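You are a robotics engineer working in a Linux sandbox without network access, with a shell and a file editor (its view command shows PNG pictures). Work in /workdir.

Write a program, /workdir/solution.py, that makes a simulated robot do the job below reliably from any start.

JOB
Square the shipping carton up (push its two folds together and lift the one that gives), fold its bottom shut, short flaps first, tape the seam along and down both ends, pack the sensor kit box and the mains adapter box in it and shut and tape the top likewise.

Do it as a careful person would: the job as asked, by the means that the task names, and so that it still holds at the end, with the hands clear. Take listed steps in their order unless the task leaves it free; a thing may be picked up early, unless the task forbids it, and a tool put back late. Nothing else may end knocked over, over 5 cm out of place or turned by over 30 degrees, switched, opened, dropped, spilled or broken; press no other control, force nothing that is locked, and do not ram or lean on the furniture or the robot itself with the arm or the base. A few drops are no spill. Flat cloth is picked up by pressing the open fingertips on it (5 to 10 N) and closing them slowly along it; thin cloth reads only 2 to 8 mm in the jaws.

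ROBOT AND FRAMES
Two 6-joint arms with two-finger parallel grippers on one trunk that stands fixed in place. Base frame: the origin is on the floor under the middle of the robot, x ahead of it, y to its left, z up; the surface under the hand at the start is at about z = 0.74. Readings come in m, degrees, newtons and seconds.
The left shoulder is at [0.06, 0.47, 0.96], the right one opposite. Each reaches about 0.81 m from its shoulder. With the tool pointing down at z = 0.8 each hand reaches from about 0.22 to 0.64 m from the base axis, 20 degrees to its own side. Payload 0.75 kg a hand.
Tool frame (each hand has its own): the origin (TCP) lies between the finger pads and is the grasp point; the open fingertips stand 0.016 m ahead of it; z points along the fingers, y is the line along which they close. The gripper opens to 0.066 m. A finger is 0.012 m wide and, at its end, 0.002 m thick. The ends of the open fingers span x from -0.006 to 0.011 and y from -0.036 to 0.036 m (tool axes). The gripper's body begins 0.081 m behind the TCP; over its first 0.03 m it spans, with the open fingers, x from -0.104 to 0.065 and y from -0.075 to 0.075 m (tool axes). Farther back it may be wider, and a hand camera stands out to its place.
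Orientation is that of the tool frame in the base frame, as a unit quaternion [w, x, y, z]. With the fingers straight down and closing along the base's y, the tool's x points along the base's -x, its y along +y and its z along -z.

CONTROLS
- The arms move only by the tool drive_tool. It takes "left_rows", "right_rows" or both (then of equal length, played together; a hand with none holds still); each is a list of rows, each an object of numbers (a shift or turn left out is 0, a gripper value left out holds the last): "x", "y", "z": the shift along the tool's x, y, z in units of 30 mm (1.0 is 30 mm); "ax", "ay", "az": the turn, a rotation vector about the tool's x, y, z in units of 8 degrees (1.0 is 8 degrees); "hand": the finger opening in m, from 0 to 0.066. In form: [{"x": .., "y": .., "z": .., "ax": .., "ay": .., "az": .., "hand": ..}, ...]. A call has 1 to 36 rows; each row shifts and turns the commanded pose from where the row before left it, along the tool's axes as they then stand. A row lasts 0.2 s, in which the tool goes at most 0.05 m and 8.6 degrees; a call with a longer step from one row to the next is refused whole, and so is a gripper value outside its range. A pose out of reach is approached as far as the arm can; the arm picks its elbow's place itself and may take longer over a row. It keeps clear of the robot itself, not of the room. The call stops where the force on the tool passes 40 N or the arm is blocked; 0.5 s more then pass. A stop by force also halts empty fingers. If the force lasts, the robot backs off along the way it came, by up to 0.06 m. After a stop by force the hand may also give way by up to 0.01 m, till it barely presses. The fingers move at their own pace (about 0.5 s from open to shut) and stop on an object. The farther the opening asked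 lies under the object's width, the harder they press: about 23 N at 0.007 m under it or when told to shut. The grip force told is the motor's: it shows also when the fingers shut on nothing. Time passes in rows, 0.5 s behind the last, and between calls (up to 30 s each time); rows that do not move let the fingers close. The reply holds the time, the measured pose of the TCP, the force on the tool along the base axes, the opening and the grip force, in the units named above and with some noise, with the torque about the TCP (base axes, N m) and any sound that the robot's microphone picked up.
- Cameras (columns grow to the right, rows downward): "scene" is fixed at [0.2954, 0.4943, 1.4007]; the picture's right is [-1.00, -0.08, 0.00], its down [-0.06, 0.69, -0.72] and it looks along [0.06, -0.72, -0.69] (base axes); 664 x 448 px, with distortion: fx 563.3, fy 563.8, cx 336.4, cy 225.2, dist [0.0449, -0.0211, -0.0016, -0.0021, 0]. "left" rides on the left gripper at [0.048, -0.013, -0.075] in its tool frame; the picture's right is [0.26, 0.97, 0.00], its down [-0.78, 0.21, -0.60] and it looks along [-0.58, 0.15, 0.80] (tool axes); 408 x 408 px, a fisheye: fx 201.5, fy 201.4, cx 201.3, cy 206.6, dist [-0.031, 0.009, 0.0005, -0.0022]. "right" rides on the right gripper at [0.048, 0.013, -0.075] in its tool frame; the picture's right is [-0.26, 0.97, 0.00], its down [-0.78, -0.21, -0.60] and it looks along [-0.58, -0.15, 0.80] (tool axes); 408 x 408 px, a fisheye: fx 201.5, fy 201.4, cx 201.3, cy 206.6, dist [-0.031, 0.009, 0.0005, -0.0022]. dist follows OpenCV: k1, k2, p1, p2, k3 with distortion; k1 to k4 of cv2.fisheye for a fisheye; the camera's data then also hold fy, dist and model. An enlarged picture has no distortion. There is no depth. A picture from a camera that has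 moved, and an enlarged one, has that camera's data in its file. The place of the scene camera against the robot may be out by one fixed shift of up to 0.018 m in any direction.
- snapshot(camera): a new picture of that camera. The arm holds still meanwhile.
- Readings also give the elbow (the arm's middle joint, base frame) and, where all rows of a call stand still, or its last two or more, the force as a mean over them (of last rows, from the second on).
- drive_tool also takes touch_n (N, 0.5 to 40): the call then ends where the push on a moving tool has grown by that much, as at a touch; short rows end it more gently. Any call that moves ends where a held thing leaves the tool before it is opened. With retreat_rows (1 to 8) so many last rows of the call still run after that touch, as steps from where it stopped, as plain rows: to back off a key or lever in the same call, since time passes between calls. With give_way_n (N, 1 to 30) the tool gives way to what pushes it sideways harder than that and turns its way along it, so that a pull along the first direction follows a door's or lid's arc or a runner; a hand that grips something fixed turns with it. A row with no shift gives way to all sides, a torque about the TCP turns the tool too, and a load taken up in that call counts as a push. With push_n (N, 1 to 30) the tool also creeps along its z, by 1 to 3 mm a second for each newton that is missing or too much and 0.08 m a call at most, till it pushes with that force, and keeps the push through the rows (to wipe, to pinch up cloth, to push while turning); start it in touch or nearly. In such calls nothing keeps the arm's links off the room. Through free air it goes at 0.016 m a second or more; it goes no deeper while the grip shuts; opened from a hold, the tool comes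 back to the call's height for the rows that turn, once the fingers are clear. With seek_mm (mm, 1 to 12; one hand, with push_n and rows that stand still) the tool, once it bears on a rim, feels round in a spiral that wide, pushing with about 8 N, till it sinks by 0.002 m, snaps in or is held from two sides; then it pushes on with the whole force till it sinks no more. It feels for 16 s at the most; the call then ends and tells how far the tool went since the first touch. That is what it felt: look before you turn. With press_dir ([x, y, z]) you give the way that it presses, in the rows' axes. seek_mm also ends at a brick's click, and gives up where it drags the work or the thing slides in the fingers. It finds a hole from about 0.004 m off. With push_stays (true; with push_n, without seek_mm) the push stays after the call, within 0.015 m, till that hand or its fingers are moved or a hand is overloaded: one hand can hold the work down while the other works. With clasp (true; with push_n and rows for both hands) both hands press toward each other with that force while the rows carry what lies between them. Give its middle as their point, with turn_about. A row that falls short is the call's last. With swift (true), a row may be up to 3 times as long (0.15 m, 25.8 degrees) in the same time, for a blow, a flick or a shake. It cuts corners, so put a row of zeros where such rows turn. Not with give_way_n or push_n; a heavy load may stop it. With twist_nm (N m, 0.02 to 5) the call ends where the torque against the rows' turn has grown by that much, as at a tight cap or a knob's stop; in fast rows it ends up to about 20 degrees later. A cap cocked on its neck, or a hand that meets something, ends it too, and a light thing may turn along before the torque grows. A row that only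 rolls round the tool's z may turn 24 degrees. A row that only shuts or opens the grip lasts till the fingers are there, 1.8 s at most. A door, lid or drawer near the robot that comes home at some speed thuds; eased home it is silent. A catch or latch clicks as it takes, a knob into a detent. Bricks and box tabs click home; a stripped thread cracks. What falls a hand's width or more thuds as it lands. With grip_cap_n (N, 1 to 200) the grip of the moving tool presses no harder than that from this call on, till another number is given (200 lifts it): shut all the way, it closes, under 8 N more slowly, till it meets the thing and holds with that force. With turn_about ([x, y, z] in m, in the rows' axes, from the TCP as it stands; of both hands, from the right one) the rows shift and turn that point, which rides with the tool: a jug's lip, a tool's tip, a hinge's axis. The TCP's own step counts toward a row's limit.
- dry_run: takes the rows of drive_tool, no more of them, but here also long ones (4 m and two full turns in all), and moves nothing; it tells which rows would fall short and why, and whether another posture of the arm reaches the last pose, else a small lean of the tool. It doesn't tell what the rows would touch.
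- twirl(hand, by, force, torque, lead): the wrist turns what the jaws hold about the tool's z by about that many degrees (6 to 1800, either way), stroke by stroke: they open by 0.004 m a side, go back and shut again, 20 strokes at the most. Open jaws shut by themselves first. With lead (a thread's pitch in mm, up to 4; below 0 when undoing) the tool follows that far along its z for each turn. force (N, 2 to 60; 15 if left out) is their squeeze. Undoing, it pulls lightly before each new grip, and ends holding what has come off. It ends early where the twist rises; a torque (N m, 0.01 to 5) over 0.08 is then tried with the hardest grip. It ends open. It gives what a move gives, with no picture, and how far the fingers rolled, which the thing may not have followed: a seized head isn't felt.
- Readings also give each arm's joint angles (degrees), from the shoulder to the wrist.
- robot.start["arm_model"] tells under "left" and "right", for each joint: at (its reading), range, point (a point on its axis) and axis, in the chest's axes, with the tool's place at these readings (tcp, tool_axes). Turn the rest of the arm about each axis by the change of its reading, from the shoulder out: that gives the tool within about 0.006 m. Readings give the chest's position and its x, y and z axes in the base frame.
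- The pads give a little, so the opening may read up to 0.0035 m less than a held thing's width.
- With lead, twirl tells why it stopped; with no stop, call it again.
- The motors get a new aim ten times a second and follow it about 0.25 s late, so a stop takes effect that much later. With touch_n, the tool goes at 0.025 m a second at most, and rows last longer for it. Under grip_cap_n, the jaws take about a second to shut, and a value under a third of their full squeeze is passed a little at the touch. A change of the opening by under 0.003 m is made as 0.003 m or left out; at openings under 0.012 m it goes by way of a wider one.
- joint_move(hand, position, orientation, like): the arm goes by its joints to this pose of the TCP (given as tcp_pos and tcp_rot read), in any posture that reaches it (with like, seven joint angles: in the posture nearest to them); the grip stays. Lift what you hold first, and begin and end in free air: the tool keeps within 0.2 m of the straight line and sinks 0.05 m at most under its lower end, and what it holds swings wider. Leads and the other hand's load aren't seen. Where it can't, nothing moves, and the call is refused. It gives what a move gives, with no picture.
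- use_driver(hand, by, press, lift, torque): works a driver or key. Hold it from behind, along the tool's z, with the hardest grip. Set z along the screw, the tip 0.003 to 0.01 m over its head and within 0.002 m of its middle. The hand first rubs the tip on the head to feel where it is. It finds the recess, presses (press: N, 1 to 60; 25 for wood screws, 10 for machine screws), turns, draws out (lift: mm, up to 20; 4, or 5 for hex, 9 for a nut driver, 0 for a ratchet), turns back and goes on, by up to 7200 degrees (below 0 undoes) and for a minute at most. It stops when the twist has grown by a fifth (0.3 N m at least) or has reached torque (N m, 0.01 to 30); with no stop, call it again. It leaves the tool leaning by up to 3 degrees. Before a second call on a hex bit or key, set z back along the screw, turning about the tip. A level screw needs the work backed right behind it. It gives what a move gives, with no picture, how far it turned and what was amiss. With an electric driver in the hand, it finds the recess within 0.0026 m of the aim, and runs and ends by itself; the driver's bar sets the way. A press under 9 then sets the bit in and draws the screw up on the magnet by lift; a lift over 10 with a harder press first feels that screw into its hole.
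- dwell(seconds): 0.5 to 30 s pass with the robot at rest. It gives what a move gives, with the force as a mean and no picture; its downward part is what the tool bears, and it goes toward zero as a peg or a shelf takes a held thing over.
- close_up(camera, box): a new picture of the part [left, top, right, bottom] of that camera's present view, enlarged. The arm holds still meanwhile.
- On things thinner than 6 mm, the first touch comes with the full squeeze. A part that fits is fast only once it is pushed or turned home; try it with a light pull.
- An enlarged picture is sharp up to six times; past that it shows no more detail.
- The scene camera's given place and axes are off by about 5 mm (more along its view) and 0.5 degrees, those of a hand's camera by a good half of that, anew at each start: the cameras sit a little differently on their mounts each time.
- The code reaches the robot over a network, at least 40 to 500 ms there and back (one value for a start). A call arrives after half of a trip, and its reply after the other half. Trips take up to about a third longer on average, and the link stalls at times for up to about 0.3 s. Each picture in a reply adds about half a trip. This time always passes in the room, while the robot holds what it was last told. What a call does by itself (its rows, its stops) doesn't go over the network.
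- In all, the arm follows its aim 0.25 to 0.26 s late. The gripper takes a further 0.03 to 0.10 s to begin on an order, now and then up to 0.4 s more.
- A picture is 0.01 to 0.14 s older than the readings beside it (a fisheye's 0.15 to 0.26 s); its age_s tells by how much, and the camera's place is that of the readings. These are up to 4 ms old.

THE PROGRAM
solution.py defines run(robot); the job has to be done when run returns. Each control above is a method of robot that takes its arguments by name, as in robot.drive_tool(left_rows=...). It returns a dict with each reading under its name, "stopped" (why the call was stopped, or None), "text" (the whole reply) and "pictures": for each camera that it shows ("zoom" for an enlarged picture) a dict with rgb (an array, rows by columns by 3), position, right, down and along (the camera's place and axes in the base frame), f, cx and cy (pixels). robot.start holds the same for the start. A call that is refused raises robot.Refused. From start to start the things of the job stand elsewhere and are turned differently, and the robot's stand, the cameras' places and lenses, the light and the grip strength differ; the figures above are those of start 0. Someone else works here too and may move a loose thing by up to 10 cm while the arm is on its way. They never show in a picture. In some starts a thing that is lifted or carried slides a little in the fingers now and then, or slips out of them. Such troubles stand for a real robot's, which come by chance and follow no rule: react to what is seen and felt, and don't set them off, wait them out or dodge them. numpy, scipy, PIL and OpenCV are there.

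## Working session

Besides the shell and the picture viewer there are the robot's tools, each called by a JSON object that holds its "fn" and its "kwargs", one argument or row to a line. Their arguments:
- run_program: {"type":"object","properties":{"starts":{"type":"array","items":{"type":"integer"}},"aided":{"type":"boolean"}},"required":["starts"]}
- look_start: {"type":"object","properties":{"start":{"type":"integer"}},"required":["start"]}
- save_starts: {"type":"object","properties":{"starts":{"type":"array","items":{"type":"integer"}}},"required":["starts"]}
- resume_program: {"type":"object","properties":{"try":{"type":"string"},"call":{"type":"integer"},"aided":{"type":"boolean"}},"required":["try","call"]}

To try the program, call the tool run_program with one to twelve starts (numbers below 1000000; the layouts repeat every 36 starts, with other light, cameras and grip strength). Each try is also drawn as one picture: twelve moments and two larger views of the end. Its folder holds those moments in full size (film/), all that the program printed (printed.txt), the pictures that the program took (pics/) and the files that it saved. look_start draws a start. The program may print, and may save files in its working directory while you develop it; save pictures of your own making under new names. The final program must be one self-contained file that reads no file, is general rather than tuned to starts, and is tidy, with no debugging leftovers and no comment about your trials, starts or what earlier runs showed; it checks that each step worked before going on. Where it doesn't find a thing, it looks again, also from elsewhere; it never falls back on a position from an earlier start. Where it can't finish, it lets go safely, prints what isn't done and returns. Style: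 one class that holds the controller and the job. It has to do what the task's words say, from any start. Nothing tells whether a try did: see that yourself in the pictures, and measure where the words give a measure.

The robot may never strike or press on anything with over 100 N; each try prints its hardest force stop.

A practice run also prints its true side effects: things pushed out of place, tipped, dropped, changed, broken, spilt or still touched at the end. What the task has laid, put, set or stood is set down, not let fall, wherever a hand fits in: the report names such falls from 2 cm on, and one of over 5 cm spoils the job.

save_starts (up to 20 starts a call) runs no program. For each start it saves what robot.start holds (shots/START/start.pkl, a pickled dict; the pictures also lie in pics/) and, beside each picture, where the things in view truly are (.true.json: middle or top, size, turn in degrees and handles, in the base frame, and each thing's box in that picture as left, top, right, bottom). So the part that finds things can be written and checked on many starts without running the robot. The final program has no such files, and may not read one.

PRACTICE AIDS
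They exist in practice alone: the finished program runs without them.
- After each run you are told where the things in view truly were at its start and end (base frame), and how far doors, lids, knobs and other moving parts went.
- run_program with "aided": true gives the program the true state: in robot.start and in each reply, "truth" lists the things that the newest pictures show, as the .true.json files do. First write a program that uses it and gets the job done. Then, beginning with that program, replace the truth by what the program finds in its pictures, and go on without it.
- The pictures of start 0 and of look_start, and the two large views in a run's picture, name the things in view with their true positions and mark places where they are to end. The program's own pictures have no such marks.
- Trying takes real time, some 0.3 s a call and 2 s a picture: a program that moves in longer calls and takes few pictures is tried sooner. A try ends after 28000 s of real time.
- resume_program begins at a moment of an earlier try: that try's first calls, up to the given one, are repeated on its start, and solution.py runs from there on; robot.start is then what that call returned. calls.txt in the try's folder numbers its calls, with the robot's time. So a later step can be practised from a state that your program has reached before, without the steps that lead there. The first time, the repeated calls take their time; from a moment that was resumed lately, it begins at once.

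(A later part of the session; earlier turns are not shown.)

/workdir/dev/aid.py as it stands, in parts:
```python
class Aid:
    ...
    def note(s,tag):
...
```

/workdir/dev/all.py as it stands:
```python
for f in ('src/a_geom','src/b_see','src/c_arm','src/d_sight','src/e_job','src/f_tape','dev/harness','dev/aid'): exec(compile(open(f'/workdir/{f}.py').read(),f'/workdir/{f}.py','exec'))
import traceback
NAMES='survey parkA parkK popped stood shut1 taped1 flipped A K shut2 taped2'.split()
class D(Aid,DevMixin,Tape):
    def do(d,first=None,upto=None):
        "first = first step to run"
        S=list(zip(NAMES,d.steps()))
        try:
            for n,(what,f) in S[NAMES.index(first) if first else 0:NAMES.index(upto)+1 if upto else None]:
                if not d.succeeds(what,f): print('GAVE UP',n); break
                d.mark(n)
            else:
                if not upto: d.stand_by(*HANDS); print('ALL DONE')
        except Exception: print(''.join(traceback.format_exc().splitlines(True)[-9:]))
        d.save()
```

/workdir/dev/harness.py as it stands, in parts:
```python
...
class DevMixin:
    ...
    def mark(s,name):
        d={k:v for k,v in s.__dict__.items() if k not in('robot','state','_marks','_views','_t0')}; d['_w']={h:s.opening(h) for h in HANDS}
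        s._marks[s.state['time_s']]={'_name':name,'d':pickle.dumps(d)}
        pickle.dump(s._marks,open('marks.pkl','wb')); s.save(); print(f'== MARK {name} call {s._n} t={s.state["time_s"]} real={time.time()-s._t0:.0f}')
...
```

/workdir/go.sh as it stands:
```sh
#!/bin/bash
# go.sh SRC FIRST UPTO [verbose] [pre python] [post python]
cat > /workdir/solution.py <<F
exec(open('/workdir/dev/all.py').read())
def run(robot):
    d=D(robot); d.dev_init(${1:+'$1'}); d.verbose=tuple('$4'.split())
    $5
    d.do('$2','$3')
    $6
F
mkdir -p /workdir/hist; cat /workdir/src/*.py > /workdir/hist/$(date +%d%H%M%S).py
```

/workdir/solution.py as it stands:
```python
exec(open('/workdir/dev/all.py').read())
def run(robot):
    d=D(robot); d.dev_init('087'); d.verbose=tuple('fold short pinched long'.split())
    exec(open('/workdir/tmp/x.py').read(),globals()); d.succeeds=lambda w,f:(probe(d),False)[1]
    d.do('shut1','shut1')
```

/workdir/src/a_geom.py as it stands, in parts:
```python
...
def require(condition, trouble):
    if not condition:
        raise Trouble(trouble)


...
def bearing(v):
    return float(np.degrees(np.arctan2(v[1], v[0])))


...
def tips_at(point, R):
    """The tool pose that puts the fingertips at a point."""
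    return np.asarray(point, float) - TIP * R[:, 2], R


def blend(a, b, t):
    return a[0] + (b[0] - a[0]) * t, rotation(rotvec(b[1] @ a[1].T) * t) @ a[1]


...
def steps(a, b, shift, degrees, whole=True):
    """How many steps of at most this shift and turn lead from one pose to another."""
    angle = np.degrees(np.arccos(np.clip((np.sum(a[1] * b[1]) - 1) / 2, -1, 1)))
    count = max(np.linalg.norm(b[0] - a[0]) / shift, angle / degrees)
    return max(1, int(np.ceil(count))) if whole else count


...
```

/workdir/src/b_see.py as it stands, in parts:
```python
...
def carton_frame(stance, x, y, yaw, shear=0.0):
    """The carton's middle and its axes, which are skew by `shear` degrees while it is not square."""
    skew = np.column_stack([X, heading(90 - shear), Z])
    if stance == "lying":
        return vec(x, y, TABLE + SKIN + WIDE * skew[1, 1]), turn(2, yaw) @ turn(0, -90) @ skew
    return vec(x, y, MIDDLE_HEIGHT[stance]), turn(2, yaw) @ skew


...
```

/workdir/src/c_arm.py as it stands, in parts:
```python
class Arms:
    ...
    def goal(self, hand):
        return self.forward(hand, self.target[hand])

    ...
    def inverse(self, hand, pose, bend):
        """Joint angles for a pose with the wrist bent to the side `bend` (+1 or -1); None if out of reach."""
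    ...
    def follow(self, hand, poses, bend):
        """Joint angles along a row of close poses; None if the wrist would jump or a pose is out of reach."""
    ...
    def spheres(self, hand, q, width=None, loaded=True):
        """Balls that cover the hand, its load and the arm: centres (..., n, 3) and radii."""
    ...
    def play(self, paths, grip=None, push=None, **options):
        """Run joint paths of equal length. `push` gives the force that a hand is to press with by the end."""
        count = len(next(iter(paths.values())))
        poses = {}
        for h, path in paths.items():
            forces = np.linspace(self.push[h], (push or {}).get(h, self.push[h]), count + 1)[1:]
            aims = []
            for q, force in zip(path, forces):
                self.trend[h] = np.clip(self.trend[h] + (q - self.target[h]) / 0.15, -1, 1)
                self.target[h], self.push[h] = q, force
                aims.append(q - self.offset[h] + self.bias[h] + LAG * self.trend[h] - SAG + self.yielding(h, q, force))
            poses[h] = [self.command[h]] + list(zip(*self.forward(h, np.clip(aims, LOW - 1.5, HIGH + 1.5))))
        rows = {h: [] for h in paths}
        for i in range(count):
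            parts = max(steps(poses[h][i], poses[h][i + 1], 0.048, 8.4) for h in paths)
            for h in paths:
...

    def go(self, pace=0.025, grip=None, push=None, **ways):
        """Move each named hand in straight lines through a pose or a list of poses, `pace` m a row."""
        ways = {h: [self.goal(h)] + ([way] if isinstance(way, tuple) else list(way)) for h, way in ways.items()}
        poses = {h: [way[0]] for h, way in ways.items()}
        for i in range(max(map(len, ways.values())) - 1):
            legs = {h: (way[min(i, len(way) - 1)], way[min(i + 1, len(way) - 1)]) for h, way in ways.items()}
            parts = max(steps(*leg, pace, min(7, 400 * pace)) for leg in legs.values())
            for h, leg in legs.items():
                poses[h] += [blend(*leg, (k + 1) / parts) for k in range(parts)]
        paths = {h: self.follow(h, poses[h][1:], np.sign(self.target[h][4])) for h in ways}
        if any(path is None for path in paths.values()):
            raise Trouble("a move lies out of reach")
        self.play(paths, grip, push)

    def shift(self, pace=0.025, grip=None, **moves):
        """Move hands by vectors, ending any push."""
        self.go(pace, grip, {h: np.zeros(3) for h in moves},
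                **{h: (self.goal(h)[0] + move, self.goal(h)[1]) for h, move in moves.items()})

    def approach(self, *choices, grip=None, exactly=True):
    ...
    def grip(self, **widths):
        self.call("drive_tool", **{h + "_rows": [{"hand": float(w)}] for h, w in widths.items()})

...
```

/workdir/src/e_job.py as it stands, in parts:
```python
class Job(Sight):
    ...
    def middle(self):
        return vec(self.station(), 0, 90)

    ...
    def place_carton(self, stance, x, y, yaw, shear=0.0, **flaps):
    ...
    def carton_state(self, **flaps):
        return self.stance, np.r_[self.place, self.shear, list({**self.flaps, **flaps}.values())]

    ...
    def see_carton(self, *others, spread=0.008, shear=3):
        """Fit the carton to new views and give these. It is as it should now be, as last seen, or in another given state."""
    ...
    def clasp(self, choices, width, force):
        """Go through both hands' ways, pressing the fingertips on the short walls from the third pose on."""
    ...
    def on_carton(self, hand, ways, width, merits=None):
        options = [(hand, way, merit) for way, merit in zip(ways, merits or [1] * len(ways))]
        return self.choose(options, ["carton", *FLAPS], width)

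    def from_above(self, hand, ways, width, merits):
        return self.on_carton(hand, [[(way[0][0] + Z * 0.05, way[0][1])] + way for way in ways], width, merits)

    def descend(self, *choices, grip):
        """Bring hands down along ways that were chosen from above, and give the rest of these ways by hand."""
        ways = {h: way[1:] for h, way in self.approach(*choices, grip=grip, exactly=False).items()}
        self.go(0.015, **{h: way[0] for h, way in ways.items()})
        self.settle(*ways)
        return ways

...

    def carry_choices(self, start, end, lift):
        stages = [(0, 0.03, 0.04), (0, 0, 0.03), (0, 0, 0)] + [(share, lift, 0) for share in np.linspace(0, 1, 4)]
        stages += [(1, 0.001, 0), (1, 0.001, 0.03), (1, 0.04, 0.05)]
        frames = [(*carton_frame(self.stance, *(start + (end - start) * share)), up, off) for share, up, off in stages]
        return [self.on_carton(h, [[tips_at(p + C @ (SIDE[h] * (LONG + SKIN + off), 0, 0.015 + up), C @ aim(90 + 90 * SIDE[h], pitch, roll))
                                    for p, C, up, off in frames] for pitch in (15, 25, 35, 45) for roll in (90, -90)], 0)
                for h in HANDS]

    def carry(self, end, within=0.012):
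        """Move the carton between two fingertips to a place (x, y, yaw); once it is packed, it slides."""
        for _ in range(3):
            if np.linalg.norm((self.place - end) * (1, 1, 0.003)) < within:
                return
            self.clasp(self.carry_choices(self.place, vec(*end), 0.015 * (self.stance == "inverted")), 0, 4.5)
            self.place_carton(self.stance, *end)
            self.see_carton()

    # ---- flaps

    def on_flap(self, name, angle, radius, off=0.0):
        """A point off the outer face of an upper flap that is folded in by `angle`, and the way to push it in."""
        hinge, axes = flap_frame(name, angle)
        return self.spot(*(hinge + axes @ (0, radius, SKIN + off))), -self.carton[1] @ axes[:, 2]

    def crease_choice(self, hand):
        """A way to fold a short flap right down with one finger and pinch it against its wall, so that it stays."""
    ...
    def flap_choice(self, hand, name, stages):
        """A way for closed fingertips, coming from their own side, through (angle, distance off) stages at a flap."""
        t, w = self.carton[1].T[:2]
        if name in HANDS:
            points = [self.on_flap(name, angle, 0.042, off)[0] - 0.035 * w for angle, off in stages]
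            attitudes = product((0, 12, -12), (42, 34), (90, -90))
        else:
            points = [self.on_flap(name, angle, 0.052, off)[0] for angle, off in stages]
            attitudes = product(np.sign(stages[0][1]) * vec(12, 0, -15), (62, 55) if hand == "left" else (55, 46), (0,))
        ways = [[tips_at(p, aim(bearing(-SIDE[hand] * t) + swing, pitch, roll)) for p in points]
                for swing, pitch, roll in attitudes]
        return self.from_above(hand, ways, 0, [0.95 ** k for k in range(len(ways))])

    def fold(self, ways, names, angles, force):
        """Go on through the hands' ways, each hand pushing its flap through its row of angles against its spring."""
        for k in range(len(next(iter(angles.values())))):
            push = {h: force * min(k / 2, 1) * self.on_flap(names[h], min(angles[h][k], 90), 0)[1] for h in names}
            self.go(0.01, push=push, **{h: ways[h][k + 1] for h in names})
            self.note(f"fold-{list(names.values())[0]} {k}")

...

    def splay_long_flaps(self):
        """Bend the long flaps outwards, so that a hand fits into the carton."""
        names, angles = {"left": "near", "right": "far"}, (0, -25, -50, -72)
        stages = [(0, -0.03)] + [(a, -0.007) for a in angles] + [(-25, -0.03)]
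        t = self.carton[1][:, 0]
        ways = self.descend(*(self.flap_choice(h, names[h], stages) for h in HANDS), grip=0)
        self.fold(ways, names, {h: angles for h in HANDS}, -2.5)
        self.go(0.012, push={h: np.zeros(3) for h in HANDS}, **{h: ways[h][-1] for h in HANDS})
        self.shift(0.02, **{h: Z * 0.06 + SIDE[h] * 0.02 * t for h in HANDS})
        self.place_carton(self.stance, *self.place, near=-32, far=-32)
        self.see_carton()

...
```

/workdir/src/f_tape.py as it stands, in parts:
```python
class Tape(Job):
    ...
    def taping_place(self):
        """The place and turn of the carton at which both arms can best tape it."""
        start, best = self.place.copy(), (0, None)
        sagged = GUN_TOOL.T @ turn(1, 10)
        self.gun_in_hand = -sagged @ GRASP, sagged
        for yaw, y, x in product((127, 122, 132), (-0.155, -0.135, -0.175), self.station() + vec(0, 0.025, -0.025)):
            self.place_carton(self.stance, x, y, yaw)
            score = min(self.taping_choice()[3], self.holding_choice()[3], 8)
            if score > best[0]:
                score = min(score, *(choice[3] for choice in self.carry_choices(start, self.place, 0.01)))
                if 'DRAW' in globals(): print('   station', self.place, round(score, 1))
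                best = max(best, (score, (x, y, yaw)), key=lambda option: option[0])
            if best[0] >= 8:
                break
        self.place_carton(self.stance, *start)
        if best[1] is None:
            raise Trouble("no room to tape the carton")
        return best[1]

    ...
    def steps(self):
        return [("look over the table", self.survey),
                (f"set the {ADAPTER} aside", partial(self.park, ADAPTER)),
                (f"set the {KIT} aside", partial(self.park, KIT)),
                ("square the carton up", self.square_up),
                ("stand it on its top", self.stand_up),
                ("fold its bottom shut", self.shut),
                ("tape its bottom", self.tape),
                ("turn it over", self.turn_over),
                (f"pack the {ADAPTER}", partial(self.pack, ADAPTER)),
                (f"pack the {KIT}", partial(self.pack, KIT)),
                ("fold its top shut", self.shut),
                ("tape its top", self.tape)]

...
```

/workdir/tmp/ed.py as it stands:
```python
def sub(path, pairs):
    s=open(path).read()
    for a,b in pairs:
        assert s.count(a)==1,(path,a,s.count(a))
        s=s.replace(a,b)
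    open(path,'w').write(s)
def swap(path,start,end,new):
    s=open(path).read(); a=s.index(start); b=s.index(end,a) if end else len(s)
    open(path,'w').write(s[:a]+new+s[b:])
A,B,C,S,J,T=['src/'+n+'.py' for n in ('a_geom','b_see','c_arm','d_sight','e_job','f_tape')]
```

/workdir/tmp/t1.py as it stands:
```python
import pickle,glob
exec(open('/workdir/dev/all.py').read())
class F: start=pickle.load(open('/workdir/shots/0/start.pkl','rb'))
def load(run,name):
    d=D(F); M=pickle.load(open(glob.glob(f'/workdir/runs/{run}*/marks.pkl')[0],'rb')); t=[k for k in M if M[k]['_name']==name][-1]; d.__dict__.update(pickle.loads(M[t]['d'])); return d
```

```bash
cd /workdir && cat > tmp/q.py <<'E'
exec(open('/workdir/tmp/t1.py').read())
d=load('087','stood')
for stance in ('inverted','upright'):
  for x in (0.36,0.39,0.41):
    d.edge=x-0.11
    d.place_carton(stance,x,0,90,left=98,right=98,near=0,far=0)
    if stance=='upright':
        for b in BOXES: d.solids.pop(b,None)
    t,w=d.carton[1].T[:2]
    ang=np.linspace(0,90,6); st=[(0,0.04)]+[(a,0.005) for a in ang]+[(65,0.005),(40,0.015),(25,0.05)]
    rc=d.flap_choice('right','far',st); rq=np.array([d.inverse('right',p,rc[2]) for p in rc[1]])
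    print(stance,x,'right',round(rc[3],1),rc[1][0][1][:,2].round(2))
    for pitch in (28,35,45,55):
      out=[]
      for roll in (180,0):
        for swing in (0,):
          way=[tips_at(d.on_flap('near',a,0.052,o)[0]+0.012*t,aim(bearing(-w)+swing,pitch,roll)) for a,o in st]
          c=d.from_above('left',[way],0.066,[1])
          if c[0] is None: out.append('-'); continue
          lq=np.array([d.inverse('left',p,c[2]) for p in c[1]])
          a,ra=d.spheres('left',lq,0.066); b,rb=d.spheres('right',rq,0)
          gap=(np.linalg.norm(a[:,:,None]-b[:,None],axis=-1)-ra[:,None]-rb).min((1,2))
          out.append(f'roll {roll} sc {c[3]:.1f} gap {gap.min()*1000:.0f} q {lq[7].round()}')
      print('   ',pitch,out)
E
python -W ignore tmp/q.py
```

```text
inverted 0.36 right 10.1 [ 0.    0.69 -0.72]
    28 ['roll 180 sc 11.8 gap 33 q [ 79.  32.  89. -70.  67. -65.]', 'roll 0 sc 11.7 gap 33 q [ 79.  32.  89. -70.  67. 115.]']
    35 ['roll 180 sc 11.8 gap 32 q [ 78.  31.  88. -62.  65. -72.]', 'roll 0 sc 11.7 gap 32 q [ 78.  31.  88. -62.  65. 108.]']
    45 ['roll 180 sc 11.7 gap 22 q [ 75.  29.  84. -50.  64. -83.]', 'roll 0 sc 11.7 gap 22 q [ 75.  29.  84. -50.  64.  97.]']
    55 ['roll 180 sc 11.7 gap 13 q [ 72.  29.  79. -37.  65. -94.]', 'roll 0 sc 11.7 gap 5 q [ 72.  29.  79. -37.  65.  86.]']
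inverted 0.39 right 9.1 [ 0.18  0.67 -0.72]
    28 ['roll 180 sc 11.8 gap 19 q [ 76.  33.  88. -71.  65. -67.]', 'roll 0 sc 11.7 gap 19 q [ 76.  33.  88. -71.  65. 113.]']
    35 ['roll 180 sc 11.8 gap 11 q [ 74.  32.  85. -63.  63. -75.]', 'roll 0 sc 11.7 gap 11 q [ 74.  32.  85. -63.  63. 105.]']
    45 ['roll 180 sc 11.7 gap 0 q [ 72.  31.  81. -50.  62. -86.]', 'roll 0 sc 11.7 gap 0 q [ 72.  31.  81. -50.  62.  94.]']
    55 ['roll 180 sc 11.7 gap -10 q [ 68.  31.  76. -36.  64. -98.]', 'roll 0 sc 11.7 gap -10 q [ 68.  31.  76. -36.  64.  82.]']
inverted 0.41 right 8.9 [ 0.18  0.67 -0.72]
    28 ['roll 180 sc 11.8 gap 19 q [ 74.  34.  86. -72.  63. -68.]', 'roll 0 sc 11.7 gap 19 q [ 74.  34.  86. -72.  63. 112.]']
    35 ['roll 180 sc 11.8 gap 11 q [ 72.  33.  84. -63.  61. -77.]', 'roll 0 sc 11.7 gap 11 q [ 72.  33.  84. -63.  61. 103.]']
    45 ['roll 180 sc 11.7 gap 0 q [ 69.  32.  79. -49.  61. -89.]', 'roll 0 sc 11.7 gap 0 q [ 69.  32.  79. -49.  61.  91.]']
    55 ['roll 180 sc 11.7 gap -10 q [  66.   33.   73.  -36.   64. -100.]', 'roll 0 sc 11.8 gap -10 q [ 66.  33.  73. -36.  64.  80.]']
upright 0.36 right 11.2 [-0.14  0.68 -0.72]
    28 ['-', 'roll 0 sc 11.6 gap 39 q [ 79.  41.  91. -74.  64. 125.]']
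    35 ['roll 180 sc 2.4 gap 38 q [ 78.  38.  90. -67.  61. -62.]', 'roll 0 sc 11.7 gap 38 q [ 78.  38.  90. -67.  61. 118.]']
    45 ['roll 180 sc 11.8 gap 37 q [ 75.  36.  88. -54.  57. -74.]', 'roll 0 sc 11.7 gap 30 q [ 75.  36.  88. -54.  57. 106.]']
    55 ['roll 180 sc 11.7 gap 31 q [ 72.  35.  84. -41.  56. -86.]', 'roll 0 sc 11.7 gap 9 q [ 72.  35.  84. -41.  56.  94.]']
upright 0.39 right 10.1 [ 0.    0.69 -0.72]
    28 ['roll 180 sc 11.8 gap 33 q [ 76.  41.  89. -76.  62. -57.]', 'roll 0 sc 11.7 gap 33 q [ 76.  41.  89. -76.  62. 123.]']
    35 ['roll 180 sc 11.8 gap 32 q [ 74.  39.  88. -68.  59. -64.]', 'roll 0 sc 11.7 gap 32 q [ 74.  39.  88. -68.  59. 116.]']
    45 ['roll 180 sc 11.8 gap 22 q [ 72.  37.  85. -54.  55. -77.]', 'roll 0 sc 11.7 gap 22 q [ 72.  37.  85. -54.  55. 103.]']
    55 ['roll 180 sc 11.7 gap 13 q [ 68.  37.  81. -40.  56. -90.]', 'roll 0 sc 11.7 gap 5 q [ 68.  37.  81. -40.  56.  90.]']
upright 0.41 right 9.1 [ 0.18  0.67 -0.72]
    28 ['roll 180 sc 11.8 gap 19 q [ 74.  42.  87. -76.  61. -58.]', 'roll 0 sc 11.7 gap 19 q [ 74.  42.  87. -76.  61. 122.]']
    35 ['roll 180 sc 11.8 gap 11 q [ 72.  40.  86. -68.  57. -66.]', 'roll 0 sc 11.7 gap 11 q [ 72.  40.  86. -68.  57. 114.]']
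    45 ['roll 180 sc 11.8 gap 0 q [ 69.  38.  83. -54.  55. -79.]', 'roll 0 sc 11.7 gap 0 q [ 69.  38.  83. -54.  55. 101.]']
    55 ['roll 180 sc 11.7 gap -10 q [ 66.  38.  78. -40.  55. -93.]', 'roll 0 sc 11.7 gap -10 q [ 66.  38.  78. -40.  55.  87.]']
```

```bash
cd /workdir && cat > tmp/e.py <<'E'
exec(open('tmp/ed.py').read())
sub(C,[('''        """Run joint paths of equal length. `push` gives the force that a hand is to press with by the end."""''',
'''        """Run joint paths of equal length. `push` gives the force that a hand is to press with at each point."""'''),
('''            forces = np.linspace(self.push[h], (push or {}).get(h, self.push[h]), count + 1)[1:]
            aims = []
            for q, force in zip(path, forces):''','''            aims = []
            for q, force in zip(path, np.broadcast_to((push or {}).get(h, self.push[h]), (count, 3))):'''),
])
swap(C,"    def go(self","    def shift(",'''    def go(self, pace=0.025, grip=None, push=None, **ways):
        """Move each named hand in straight lines through a pose or a list of poses, `pace` m a row.

        `push` gives the force that a hand is to press with at its pose, or one for each of its poses."""
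        ways = {h: [self.goal(h)] + ([way] if isinstance(way, tuple) else list(way)) for h, way in ways.items()}
        pushes = {h: [self.push[h], *np.broadcast_to((push or {}).get(h, self.push[h]), (len(way) - 1, 3))]
                  for h, way in ways.items()}
        poses, forces = {h: [] for h in ways}, {h: [] for h in ways}
        for i in range(max(map(len, ways.values())) - 1):
            legs = {h: np.minimum((i, i + 1), len(way) - 1) for h, way in ways.items()}
            parts = max(steps(ways[h][a], ways[h][b], pace, min(7, 400 * pace)) for h, (a, b) in legs.items())
            for h, (a, b) in legs.items():
                poses[h] += [blend(ways[h][a], ways[h][b], (k + 1) / parts) for k in range(parts)]
                forces[h] += list(np.linspace(pushes[h][a], pushes[h][b], parts + 1)[1:])
        paths = {h: self.follow(h, poses[h], np.sign(self.target[h][4])) for h in ways}
        require(all(path is not None for path in paths.values()), "a move lies out of reach")
        self.play(paths, grip, forces)

''')
swap(J,"    def carry_choices","    # ---- flaps",'''    def carry_choices(self, start, end, lift):
        """Ways to move the carton and the hands' opening: with two fingertips on each end or, where that is out of reach, one."""
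        stages = [(0, 0.03, 0.04), (0, 0, 0.03), (0, 0, 0)] + [(share, lift, 0) for share in np.linspace(0, 1, 4)]
        stages += [(1, 0.001, 0), (1, 0.001, 0.03), (1, 0.04, 0.05)]
        frames = [(*carton_frame(self.stance, *(start + (end - start) * share)), up, off) for share, up, off in stages]
        for width, swings, rolls in ((0.05, (0,), (0, 180)), (0, (0, 20, -20, 40, -40), (90, -90))):
            attitudes = list(product(swings, (15, 25, 35, 45), rolls))
            choices = [self.on_carton(h, [[tips_at(p + C @ (SIDE[h] * (LONG + SKIN + off), 0, 0.015 + up),
                                                   C @ aim(90 + 90 * SIDE[h] + swing, pitch, roll)) for p, C, up, off in frames]
                                          for swing, pitch, roll in attitudes], width, [1 - abs(a[0]) / 100 for a in attitudes])
                       for h in HANDS]
            if min(choice[3] for choice in choices) > 3:
                break
        return choices, width

    def carry(self, end, within=0.012):
        """Move the carton between both hands' fingertips to a place (x, y, yaw); once it is packed, it slides."""
        for _ in range(3):
            if np.linalg.norm((self.place - end) * (1, 1, 0.003)) < within:
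                return
            self.clasp(*self.carry_choices(self.place, vec(*end), 0.015 * (self.stance == "inverted")), 4.5)
            self.place_carton(self.stance, *end)
            self.see_carton()

''')
swap(J,"    def fold(self","    def splay_long",'''    def near_flap_choice(self, stages):
        """A way for both open fingertips of the left hand on the near flap, which keeps the carton from turning."""
        t, w = self.carton[1].T[:2]
        points = [self.on_flap("near", angle, 0.052, off)[0] + 0.014 * t for angle, off in stages]
        ways = [[tips_at(p, aim(bearing(-w), pitch)) for p in points] for pitch in (30, 38)]
        return self.from_above("left", ways, 0.066, [1, 0.8])

    def fold(self, ways, names, angles, force):
        """Go on through the hands' ways, each hand pushing its flap through its row of angles against its spring."""
        push = {h: [force * min(k / 2, 1) * self.on_flap(names[h], min(angle, 90), 0)[1] for k, angle in enumerate(row)]
                for h, row in angles.items()}
        self.go(0.01, push={h: push[h][0] for h in ways}, **{h: ways[h][1] for h in ways})
        self.note("fold 0")
        self.go(0.009, push={h: push[h][1:] for h in ways}, **{h: ways[h][2:len(angles[h]) + 1] for h in ways})
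        self.note("fold end")

    def fold_short_flaps(self, *creasing):
        """Fold both short flaps in. The named hands crease theirs; another stays on its flap and holds the carton down."""
        angles = {h: SHORT_FOLD if h in creasing else (0, 25, 50, 75, 95, 116) for h in HANDS}
        ways = {}
        for h in HANDS:
            stages = [(self.flaps[h], 0.035)] + [(a, 0.001) for a in angles[h]]
            choice = self.crease_choice(h) if h in creasing else self.flap_choice(h, h, stages)
            ways.update(self.descend(choice, grip=0.066 * (h in creasing)))
        self.fold(ways, {h: h for h in HANDS}, angles, 4)
        self.go(0.01, push={h: -7 * Z * (h not in creasing) for h in HANDS},
                **{h: ways[h][-3 if h in creasing else -1] for h in HANDS})
        self.note("short down")
        self.grip(**dict.fromkeys(creasing, 0.004))
        self.note("pinched")
        self.grip(**dict.fromkeys(creasing, 0.066))
        self.go(0.02, **{h: ways[h][-2:] for h in creasing})
        self.place_carton(self.stance, *self.place, left=98, right=98)

    def fold_long_flaps(self, *hands):
        """Fold the near flap with the left hand, the far one with the right, and stay on them; gives the ways off."""
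        names, angles, ways = {h: "near" if h == "left" else "far" for h in hands}, {}, {}
        for h, name in names.items():
            angles[h] = np.linspace(np.clip(self.flaps[name], -12, 40), 90, 6)
            stages = [(angles[h][0], 0.045)] + [(a, 0.005) for a in angles[h]] + [(65, 0.005), (40, 0.015), (25, 0.05)]
            choice = self.near_flap_choice(stages) if h == "left" else self.flap_choice(h, name, stages)
            ways.update(self.descend(choice, grip=0.066 * (h == "left")))
        self.fold(ways, names, angles, 2.7)
        self.go(push={h: -8 * Z for h in hands}, **{h: [self.goal(h)] * 2 for h in hands})
        self.place_carton(self.stance, *self.place, **dict.fromkeys(names.values(), 90))
        self.note("long down")
        return {h: ways[h][-3:] for h in hands}

    def let_up(self, ways, *others):
        """Leave the long flaps. They spring back halfway, where they still keep the short ones in."""
        self.go(0.012, push={h: np.zeros(3) for h in ways}, **ways)
        self.place_carton(self.stance, *self.place, **{"near" if h == "left" else "far": 50 for h in ways})
        self.see_carton(*others)

    def folded(self, *names):
        return all(self.flaps[name] > (68 if name in HANDS else 28) for name in names)

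    def shut_bottom(self):
        """The empty carton would slide from one hand, so the flaps of each pair are folded against each other."""
        if not self.folded(*HANDS):
            self.carry(self.middle(), 0.025)
            self.fold_short_flaps(*HANDS)
            self.see_carton()
            self.mark('short')
        require(self.folded(*HANDS), "a short flap stands out")
        self.carry(self.middle(), 0.025)
        self.let_up(self.fold_long_flaps(*HANDS))
        require(self.folded("near", "far"), "a long flap doesn't stay in")

    def shut_top(self):
        """Over the boxes the right flap can't be creased, so it is held until the near flap keeps it in."""
        if not self.folded("near"):
            self.carry(self.middle(), 0.025)
            jammed = self.carton_state(left=95, right=55, near=0)
            self.fold_short_flaps("left")
            off = self.fold_long_flaps("left")
            self.shift(0.012, right=0.04 * Z - 0.06 * self.carton[1][:, 0])
            self.let_up(off, jammed)
            self.mark('near')
        require(self.folded("near", *HANDS), "the first three flaps don't stay in")
        if not self.folded("far"):
            self.carry(self.middle(), 0.05)
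            self.let_up({**self.fold_long_flaps("left"), **self.fold_long_flaps("right")})
        require(self.folded("far"), "the far flap doesn't stay in")

''')
sub(T,[('("fold its bottom shut", self.shut)','("fold its bottom shut", self.shut_bottom)'),('("fold its top shut", self.shut)','("fold its top shut", self.shut_top)'),
("self.carry_choices(start, self.place, 0.01)))","self.carry_choices(start, self.place, 0.01)[0]))")])
sub(J,[('''            attitudes = product(np.sign(stages[0][1]) * vec(12, 0, -15), (62, 55) if hand == "left" else (55, 46), (0,))''',
'''            attitudes = product(np.sign(stages[0][1]) * vec(12, 0, -15), (62, 55) if hand == "left" else (55, 46), (0,))''')])
E
python tmp/e.py; cat > tmp/q.py <<'E'
exec(open('/workdir/tmp/t1.py').read())
import time
d=load('087','stood')
for stance in ('inverted','upright'):
  for x in (0.36,0.39,0.41):
    d.edge=x-0.11
    d.place_carton(stance,x,0,90,left=98,right=98,near=50,far=50)
    for end in ((x,-0.155,127),(0.52,-0.03,129),(0.48,0.05,70),(0.34,0.08,100)):
        t0=time.time(); ch,w=d.carry_choices(d.place,vec(*end),0.01)
        print(stance,x,end,w,[(round(c[3],1),c[1] and c[1][0][1][:,2].round(2)) for c in ch],round(time.time()-t0,1))
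E
python -W ignore tmp/q.py
```

```text
inverted 0.36 (0.36, -0.155, 127) 0.05 [(np.float64(11.7), array([-0.  , -0.91, -0.42])), (np.float64(11.8), array([ 0.  ,  0.82, -0.57]))] 0.0
inverted 0.36 (0.52, -0.03, 129) 0 [(np.float64(11.7), array([-0.  , -0.91, -0.42])), (np.float64(7.0), array([ 0.58,  0.69, -0.42]))] 0.3
inverted 0.36 (0.48, 0.05, 70) 0.05 [(np.float64(11.7), array([-0.  , -0.71, -0.71])), (np.float64(11.8), array([ 0.  ,  0.82, -0.57]))] 0.1
inverted 0.36 (0.34, 0.08, 100) 0.05 [(np.float64(11.8), array([-0.  , -0.82, -0.57])), (np.float64(11.8), array([ 0.  ,  0.82, -0.57]))] 0.1
inverted 0.39 (0.39, -0.155, 127) 0.05 [(np.float64(11.7), array([-0.  , -0.91, -0.42])), (np.float64(11.8), array([ 0.  ,  0.82, -0.57]))] 0.0
inverted 0.39 (0.52, -0.03, 129) 0 [(np.float64(11.7), array([-0.  , -0.91, -0.42])), (np.float64(7.1), array([ 0.58,  0.69, -0.42]))] 0.2
inverted 0.39 (0.48, 0.05, 70) 0.05 [(np.float64(11.7), array([-0.  , -0.71, -0.71])), (np.float64(11.8), array([ 0.  ,  0.82, -0.57]))] 0.1
inverted 0.39 (0.34, 0.08, 100) 0.05 [(np.float64(11.8), array([-0.  , -0.82, -0.57])), (np.float64(11.8), array([ 0.  ,  0.82, -0.57]))] 0.1
inverted 0.41 (0.41, -0.155, 127) 0.05 [(np.float64(11.7), array([-0.  , -0.91, -0.42])), (np.float64(11.8), array([ 0.  ,  0.82, -0.57]))] 0.0
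inverted 0.41 (0.52, -0.03, 129) 0 [(np.float64(11.7), array([-0.  , -0.91, -0.42])), (np.float64(7.1), array([ 0.58,  0.69, -0.42]))] 0.2
inverted 0.41 (0.48, 0.05, 70) 0.05 [(np.float64(11.7), array([-0.  , -0.71, -0.71])), (np.float64(11.8), array([ 0.  ,  0.82, -0.57]))] 0.1
inverted 0.41 (0.34, 0.08, 100) 0.05 [(np.float64(11.8), array([-0.  , -0.82, -0.57])), (np.float64(11.8), array([ 0.  ,  0.82, -0.57]))] 0.1
upright 0.36 (0.36, -0.155, 127) 0.05 [(np.float64(7.5), array([-0.  , -0.82, -0.57])), (np.float64(11.7), array([ 0.  ,  0.71, -0.71]))] 0.0
upright 0.36 (0.52, -0.03, 129) 0 [(np.float64(11.7), array([-0.  , -0.82, -0.57])), (np.float64(5.1), array([ 0.53,  0.63, -0.57]))] 0.2
upright 0.36 (0.48, 0.05, 70) 0 [(np.float64(4.4), array([ 0.53, -0.63, -0.57])), (np.float64(11.8), array([ 0.  ,  0.71, -0.71]))] 0.2
upright 0.36 (0.34, 0.08, 100) 0.05 [(np.float64(11.8), array([-0.  , -0.71, -0.71])), (np.float64(11.8), array([ 0.  ,  0.71, -0.71]))] 0.1
upright 0.39 (0.39, -0.155, 127) 0.05 [(np.float64(11.7), array([-0.  , -0.82, -0.57])), (np.float64(11.7), array([ 0.  ,  0.71, -0.71]))] 0.0
upright 0.39 (0.52, -0.03, 129) 0 [(np.float64(11.7), array([-0.  , -0.82, -0.57])), (np.float64(5.1), array([ 0.53,  0.63, -0.57]))] 0.2
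upright 0.39 (0.48, 0.05, 70) 0 [(np.float64(4.4), array([ 0.53, -0.63, -0.57])), (np.float64(11.8), array([ 0.  ,  0.71, -0.71]))] 0.2
upright 0.39 (0.34, 0.08, 100) 0.05 [(np.float64(11.8), array([-0.  , -0.71, -0.71])), (np.float64(11.8), array([ 0.  ,  0.71, -0.71]))] 0.1
upright 0.41 (0.41, -0.155, 127) 0.05 [(np.float64(11.7), array([-0.  , -0.91, -0.42])), (np.float64(11.7), array([ 0.  ,  0.71, -0.71]))] 0.0
upright 0.41 (0.52, -0.03, 129) 0 [(np.float64(11.7), array([-0.  , -0.82, -0.57])), (np.float64(5.1), array([ 0.53,  0.63, -0.57]))] 0.2
upright 0.41 (0.48, 0.05, 70) 0 [(np.float64(4.4), array([ 0.53, -0.63, -0.57])), (np.float64(11.8), array([ 0.  ,  0.71, -0.71]))] 0.2
upright 0.41 (0.34, 0.08, 100) 0.05 [(np.float64(11.8), array([-0.  , -0.71, -0.71])), (np.float64(11.8), array([ 0.  ,  0.71, -0.71]))] 0.1
```

```bash
cd /workdir && ./go.sh 087 shut1 "" "fold short long"
```

```text
(no output)
```

{"fn": "resume_program", "kwargs": {
  "try": "087_start9",
  "call": 139,
  "aided": true
}}

```text
start 9: the program ran to its end; ended at 1473 s after 500 calls; force stops 0; side effects: none; picture: runs/090_start9/film.png
truly, at the start (base frame, m): sensor kit box middle [0.631, 0.087, 0.76], turned 86.0 degrees; shipping carton inside top [0.406, -0.058, 0.818], turned -90.0 degrees; mains adapter box middle [0.5, 0.184, 0.76], turned 149.0 degrees; shipping carton back bottom flap middle [0.36, -0.208, 0.751], turned to 0.0 degrees (shut 90.0, open 0.0); shipping carton left bottom flap middle [0.366, -0.028, 0.748], turned to 0.0 degrees (shut 90.0, open 0.0); shipping carton front bottom flap middle [0.361, -0.058, 0.742], turned to 0.0 degrees (shut 90.0, open 0.0); blue patch lead middle [0.363, 0.322, 0.743]; shipping carton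 right bottom flap middle [0.364, -0.238, 0.744], turned to -0.0 degrees (shut 90.0, open 0.0); shipping carton back wall middle [0.449, -0.209, 0.751], turned to 178.0 degrees (shut 90.0, open 0.0); shipping carton left wall middle [0.45, -0.029, 0.748], turned to 2.0 degrees (shut 90.0, open 0.0); blue patch plug middle [0.472, 0.298, 0.746], turned -90.0 degrees; shipping carton right wall middle [0.449, -0.239, 0.744], turned to 2.0 degrees (shut 90.0, open 0.0); blue patch plug middle [0.472, 0.346, 0.746], turned -90.0 degrees; shipping carton left top flap middle [0.535, -0.029, 0.748], turned to 0.0 degrees (shut 90.0, open 0.0); shipping carton back top flap middle [0.538, -0.209, 0.751], turned to 0.0 degrees (shut 90.0, open 0.0); shipping carton front top flap middle [0.539, -0.059, 0.742], turned to 0.0 degrees (shut 90.0, open 0.0)
truly, at the end (base frame, m): shipping carton middle [0.447, -0.114, 0.792], turned -55.0 degrees; shipping carton back top flap middle [0.356, -0.186, 0.843], turned to 90.0 degrees (shut 90.0, open 0.0); shipping carton right top flap middle [0.424, -0.218, 0.839], turned to 90.0 degrees (shut 90.0, open 0.0); shipping carton back wall middle [0.325, -0.208, 0.792], turned to 92.5 degrees (shut 90.0, open 0.0); shipping carton right wall middle [0.448, -0.249, 0.792], turned to 87.5 degrees (shut 90.0, open 0.0); blue patch lead middle [0.363, 0.322, 0.743]; black patch lead middle [0.363, 0.426, 0.743]; shipping carton front top flap middle [0.416, -0.136, 0.843], turned to 90.3 degrees (shut 90.0, open 0.0); shipping carton left top flap middle [0.348, -0.104, 0.837], turned to 92.6 degrees (shut 90.0, open 0.0); blue patch plug middle [0.472, 0.346, 0.746], turned -90.0 degrees; black patch plug middle [0.472, 0.402, 0.746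], turned -90.0 degrees; blue patch plug middle [0.472, 0.298, 0.746], turned -90.0 degrees; green patch lead middle [0.363, 0.53, 0.743]; black patch plug middle [0.472, 0.45, 0.746], turned -90.0 degrees; green patch plug middle [0.472, 0.506, 0.746], turned -90.0 degrees; shipping carton left wall middle [0.324, -0.074, 0.792], turned to 87.5 degrees (shut 90.0, open 0.0)
truly, parts that move: shipping carton back bottom flap turns from 90 (shut) to 0 (open) degrees: 0 at the start, -1.5 to 90.4 on the way, 90 at the end; shipping carton left bottom flap turns from 90 (shut) to 0 (open) degrees: 0 at the start, 0 to 172 on the way, 89.7 at the end; shipping carton front bottom flap turns from 90 (shut) to 0 (open) degrees: 0 at the start, -1.5 to 90.4 on the way, 90.1 at the end; shipping carton right bottom flap turns from 90 (shut) to 0 (open) degrees: -0 at the start, -0 to 172 on the way, 89.7 at the end; shipping carton back wall turns from 90 (shut) to 0 (open) degrees: 178 at the start, 91 to 178 on the way, 92.5 at the end; shipping carton left wall turns from 90 (shut) to 0 (open) degrees: 2 at the start, 2 to 89 on the way, 87.5 at the end; shipping carton right wall turns from 90 (shut) to 0 (open) degrees: 2 at the start, 2 to 89 on the way, 87.5 at the end; shipping carton left top flap turns from 90 (shut) to 0 (open) degrees: 0 at the start, 0 to 172 on the way, 92.6 at the end
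f-32 b51 c=[ 0.376 -0.008  0.792] yaw=86 tilt=90       l dp=[0. 1. 1.] F=[-2.  6.  2.] w=0.0659 r dp=[-2. -2. -3.] F=[2. 2. 1.] w=0.0657
[479] fold end wall 87 l93 r90 f-32 b90 c=[ 0.376 -0.008  0.792] yaw=86 tilt=90       l dp=[ 0. -1.  2.] F=[-1.  4.  6.] w=0.0659 r dp=[-2. -2. -3.] F=[2. 3. 0.] w=0.0657
[481] long down wall 87 l93 r90 f-32 b90 c=[ 0.376 -0.008  0.792] yaw=86 tilt=90       l dp=[ 1. -4.  2.] F=[-1. -0. 10.] w=0.0659 r dp=[-3. -2. -3.] F=[1. 1. 0.] w=0.0657
[489] fold 0 wall 87 l93 r90 f-4 b90 c=[ 0.376 -0.008  0.792] yaw=86 tilt=90       l dp=[ 2. -3.  2.] F=[-1.  1. 12.] w=0.0659 r dp=[ 5. -3.  1.] F=[10.  5. -0.] w=0.0
[491] fold end wall 87 l93 r90 f80 b90 c=[ 0.372 -0.01   0.792] yaw=85 tilt=90       l dp=[ 2. -3.  2.] F=[ 1.  0. 10.] w=0.0659 r dp=[12. -3. 11.] F=[3. 1. 8.] w=0.0
[493] long down wall 87 l93 r90 f90 b90 c=[ 0.372 -0.01   0.792] yaw=85 tilt=90       l dp=[ 2. -3.  2.] F=[ 0. -0. 12.] w=0.0659 r dp=[10. -3.  3.] F=[6. 3. 9.] w=0.0
[498] upr true 372 -10 85 -2 93 89 53 48 | guess 0 3 1 | fit -2 0 -0 1 -1 6 -3 -1 [0.71 0.63]
== MARK shut2 call 498 t=1096.7 real=1031
   station [  0.39   -0.155 127.   ] 8
[515] upr true 384 -161 124 -2 93 89 53 48 | guess 6 6 3 | fit -2 1 1 -0 -2 0 1 -1 [0.71 0.31]
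== MARK carried call 515 t=1137.5 real=1082
   recheck tape gun [  0.4336  -0.4106 -13.7386] 0.86
   tape g err [ 2. -2.] 0.3
   in hand [ 2.0857  0.0945  3.9359 -0.3615  9.2348 -0.0075] 0.68
  !![537] heard: rip, snap, rip, rip
== MARK laid call 552 t=1229.3 real=1252
  !![555] heard: snap
[573] upr true 384 -159 125 -2 93 90 90 90 | guess -2 -1 0 | fit -4 -0 1 0 -2 4 -2 -3 [0.57 0.53]
   tape [0.49 0.56 0.54 0.55 0.54 0.56 0.54 0.56 0.54 0.56 0.54 0.54 0.33 0.04]
Could not tape its top: the tape doesn't lie right.
   at call 573 1297.6 ['tape', 'require']
[577] upr true 384 -159 125 -2 93 90 90 90 | guess -4 -0 1 | fit -4 -0 1 0 -3 4 -0 -5 [0.58 0.58]
   station [  0.39   -0.155 127.   ] 8
== MARK carried call 577 t=1301.6 real=1359
   recheck tape gun [  0.4347  -0.4113 -14.885 ] 0.86
   tape g err [ 2. -1.] 0.1
   in hand [ 1.3421 -0.0673  3.4934 -0.4745 -0.3173 -0.074 ] 0.8
  !![601] heard: rip, snap, rip, rip
== MARK laid call 616 t=1399.3 real=1469
  !![617] heard: snap, rip
  !![619] heard: snap
[636] upr true 386 -162 125 -2 93 90 90 90 | guess -6 2 0 | fit -3 0 0 0 -4 3 -2 -4 [0.58 0.58]
   tape [0.48 0.54 0.52 0.54 0.54 0.56 0.55 0.56 0.55 0.56 0.53 0.54 0.56 0.55]
== MARK taped2 call 636 t=1457.7 real=1559
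ALL DONE
```

```bash
cd /workdir && head -62 runs/090_start9/printed.txt | cut -c1-170
```

```text
restored stood 300.9 301.5
[149] fold 0 wall 86 l1 r2 f0 b0 c=[0.39  0.002 0.866] yaw=90 tilt=90       l dp=[-2.  1. -1.] F=[-4.  5. -0.] w=0.0659 r dp=[ 0. -2. -2.] F=[-4. -4. -2.] w=0.0657
[151] fold end wall 87 l128 r131 f-2 b-2 c=[0.394 0.002 0.866] yaw=89 tilt=90       l dp=[ 1.  1. -1.] F=[ 1. -2.  5.] w=0.0659 r dp=[ 2. -3. -3.] F=[2. 1. 6.] w=0.0659
[153] short down wall 87 l122 r128 f-1 b-2 c=[0.392 0.002 0.866] yaw=89 tilt=90       l dp=[-2. -5.  0.] F=[ 4. -7.  0.] w=0.0659 r dp=[ 1.  2. -2.] F=[ 4.  5. -1.] w=0.0
[160] inv true 392 0 89 2 105 105 -1 -1 | guess -6 3 2 | fit -5 1 0 0 -1 -2 3 -4 [0.66 0.6 ]
== MARK short call 160 t=336.1 real=42
[172] fold 0 wall 88 l93 r94 f2 b20 c=[ 0.385 -0.001  0.866] yaw=88 tilt=90       l dp=[-4. -1. -1.] F=[-3.  7.  0.] w=0.0655 r dp=[ 4. -3. -5.] F=[8. 4. 8.] w=0.0
[174] fold end wall 88 l93 r94 f90 b90 c=[ 0.39  -0.006  0.866] yaw=83 tilt=90       l dp=[4. 1. 4.] F=[ 0. -1.  7.] w=0.0657 r dp=[12. -6.  4.] F=[ 2. -4. 17.] w=0.0
[176] long down wall 88 l93 r94 f90 b90 c=[ 0.39  -0.006  0.866] yaw=83 tilt=90       l dp=[4. 1. 3.] F=[-0.  0. 13.] w=0.0655 r dp=[11. -6.  4.] F=[ 3. -6. 23.] w=0.0
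[181] inv true 388 -5 83 2 93 94 50 51 | guess 0 6 6 | fit -1 0 1 -0 -1 -1 -4 -1 [0.64 0.52]
== MARK shut1 call 181 t=373.8 real=91
   station [  0.39   -0.155 127.   ] 8
[198] inv true 449 -110 128 2 93 93 50 50 | guess -59 -44 -1 | fit -2 2 0 -0 1 -1 -3 -0 [16.    0.75]
[217] inv true 452 -110 129 2 93 93 50 50 | guess -62 -46 -2 | fit -2 1 0 -0 0 -1 -2 -0 [0.22 0.73]
[234] inv true 386 -155 129 2 93 93 50 50 | guess 4 0 -2 | fit -1 1 0 -0 -1 -1 -2 -1 [0.64 0.31]
== MARK carried call 234 t=489.1 real=202
   recheck tape gun [  0.433   -0.4105 -12.4209] 0.86
   tape g err [ 2. -1.] -0.4
   in hand [ 0.3437 -0.203   2.8524 -0.4004  1.5115  0.2231] 0.83
== MARK laid call 276 t=593.6 real=367
  !![279] heard: snap
[297] inv true 386 -153 130 3 93 93 90 90 | guess -1 -1 -0 | fit -3 -0 0 -1 -1 -0 -5 -2 [0.61 0.53]
   tape [0.45 0.49 0.49 0.51 0.52 0.55 0.55 0.56 0.55 0.57 0.5  0.49 0.56 0.54]
== MARK taped1 call 297 t=662.5 real=467
[314] inv true 328 1 93 3 93 93 90 90 | guess 62 -1 -3 | fit -4 -0 -1 -0 -2 -1 -1 -9 [14.    0.53]
[332] inv true 328 -3 93 2 93 93 90 90 | guess 62 3 -3 | fit -5 3 -0 2 -5 2 3 -22 [0.36 0.54]
[350] inv true 330 -2 93 3 93 93 90 90 | guess 60 2 -3 | fit -4 1 0 0 -5 -4 3 -23 [150.     0.53]
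[372] upr true 376 -2 89 -3 -0 0 1 0 | guess 14 2 1 | fit -1 0 -0 1 1 -1 -2 -4 [0.67 0.34]
== MARK flipped call 372 t=858.5 real=735
[381] fold 0 wall 88 l-0 r0 f-2 b-2 c=[ 0.378 -0.001  0.792] yaw=89 tilt=90       l dp=[2. 0. 1.] F=[ 6. -6. -2.] w=0.0 r dp=[-4.  1.  2.] F=[-6. -5.  1.] w=0.0
[383] fold end wall 88 l-0 r0 f-64 b-62 c=[0.378 0.004 0.792] yaw=91 tilt=90       l dp=[8. 1. 7.] F=[4. 1. 7.] w=0.0 r dp=[-7.  8.  9.] F=[-10.  -4.   6.] w=0.0
[389] upr true 376 -1 89 -3 -0 0 -30 -32 | guess -1 -1 -1 | fit -2 1 0 1 -0 1 1 2 [0.74 0.64]
   recheck mains adapter box [ 0.1     0.0788 59.6252] 0.97
   mains  err [-5. -1.] -0.4
   recheck mains adapter box [  0.3743  -0.0603 179.0165] 0.67
[411] upr true 376 -1 89 -2 -0 0 -30 -32 | guess -2 1 0 | fit -1 0 0 0 -1 2 0 2 [0.73 0.73]
== MARK A call 411 t=932.6 real=823
   recheck sensor kit box [   0.0886   -0.0218 -179.9747] 0.99
   sensor err [-3.  0.] 0.0
   recheck sensor kit box [  0.377   -0.0021 179.6571] 0.81
[438] upr true 376 -2 89 -3 -0 0 -30 -32 | guess -1 1 0 | fit -1 0 0 0 -2 2 -0 1 [0.73 0.73]
== MARK K call 438 t=983.5 real=883
[448] fold 0 wall 88 l2 r0 f-32 b-30 c=[ 0.376 -0.002  0.792] yaw=89 tilt=90       l dp=[ 0.  2. -1.] F=[-3.  5.  0.] w=0.0659 r dp=[-1.  0. -0.] F=[-3. -3.  2.] w=0.0
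[450] fold end wall 87 l127 r108 f-32 b-30 c=[ 0.377 -0.002  0.792] yaw=89 tilt=90       l dp=[ 2.  3. -3.] F=[ 2. -2.  6.] w=0.0659 r dp=[4. 2. 8.] F=[-1. -2. 15.] w=0.0
[452] short down wall 87 l122 r108 f-32 b-30 c=[ 0.377 -0.002  0.792] yaw=89 tilt=90       l dp=[ 1. -2. -0.] F=[ 6. -7. -1.] w=0.0659 r dp=[4. 2. 8.] F=[ 0. -2. 19.] w=0
[461] fold 0 wall 87 l93 r108 f-32 b-21 c=[ 0.378 -0.002  0.792] yaw=88 tilt=90       l dp=[-4. -1. -3.] F=[-1.  0. -4.] w=0.0659 r dp=[4. 2. 7.] F=[ 1.  1. 17.] w=0.0
[463] fold end wall 87 l93 r108 f-32 b86 c=[ 0.378 -0.002  0.792] yaw=88 tilt=90       l dp=[-1. -3.  6.] F=[-1.  2.  8.] w=0.0659 r dp=[4. 2. 7.] F=[ 0.  0. 18.] w=0.0
[465] long down wall 87 l93 r108 f-32 b91 c=[ 0.378 -0.002  0.792] yaw=88 tilt=90       l dp=[ 1. -3.  1.] F=[-1.  3. 11.] w=0.0659 r dp=[4. 2. 7.] F=[ 1.  0. 17.] w=0.0
[471] upr true 376 -8 86 -3 93 89 51 -32 | guess -0 6 4 | fit -3 1 0 1 -0 1 -1 1 [0.74 0.55 0.61]
== MARK near call 471 t=1048.2 real=967
[477] fold 0 wall 87 l93 r89 f-32 b51 c=[ 0.376 -0.008  0.792] yaw=86 tilt=90       l dp=[0. 1. 1.] F=[-2.  6.  2.] w=0.0659 r dp=[-2. -2. -3.] F=[2. 2. 1.] w=0.0657
[479] fold end wall 87 l93 r90 f-32 b90 c=[ 0.376 -0.008  0.792] yaw=86 tilt=90       l dp=[ 0. -1.  2.] F=[-1.  4.  6.] w=0.0659 r dp=[-2. -2. -3.] F=[2. 3. 0.] w=0.0657
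[481] long down wall 87 l93 r90 f-32 b90 c=[ 0.376 -0.008  0.792] yaw=86 tilt=90       l dp=[ 1. -4.  2.] F=[-1. -0. 10.] w=0.0659 r dp=[-3. -2. -3.] F=[1. 1. 0.] w=0.065
[489] fold 0 wall 87 l93 r90 f-4 b90 c=[ 0.376 -0.008  0.792] yaw=86 tilt=90       l dp=[ 2. -3.  2.] F=[-1.  1. 12.] w=0.0659 r dp=[ 5. -3.  1.] F=[10.  5. -0.] w=0.0
[491] fold end wall 87 l93 r90 f80 b90 c=[ 0.372 -0.01   0.792] yaw=85 tilt=90       l dp=[ 2. -3.  2.] F=[ 1.  0. 10.] w=0.0659 r dp=[12. -3. 11.] F=[3. 1. 8.] w=0.0
[493] long down wall 87 l93 r90 f90 b90 c=[ 0.372 -0.01   0.792] yaw=85 tilt=90       l dp=[ 2. -3.  2.] F=[ 0. -0. 12.] w=0.0659 r dp=[10. -3.  3.] F=[6. 3. 9.] w=0.0
[498] upr true 372 -10 85 -2 93 89 53 48 | guess 0 3 1 | fit -2 0 -0 1 -1 6 -3 -1 [0.71 0.63]
== MARK shut2 call 498 t=1096.7 real=1031
   station [  0.39   -0.155 127.   ] 8
[515] upr true 384 -161 124 -2 93 89 53 48 | guess 6 6 3 | fit -2 1 1 -0 -2 0 1 -1 [0.71 0.31]
== MARK carried call 515 t=1137.5 real=1082
   recheck tape gun [  0.4336  -0.4106 -13.7386] 0.86
```

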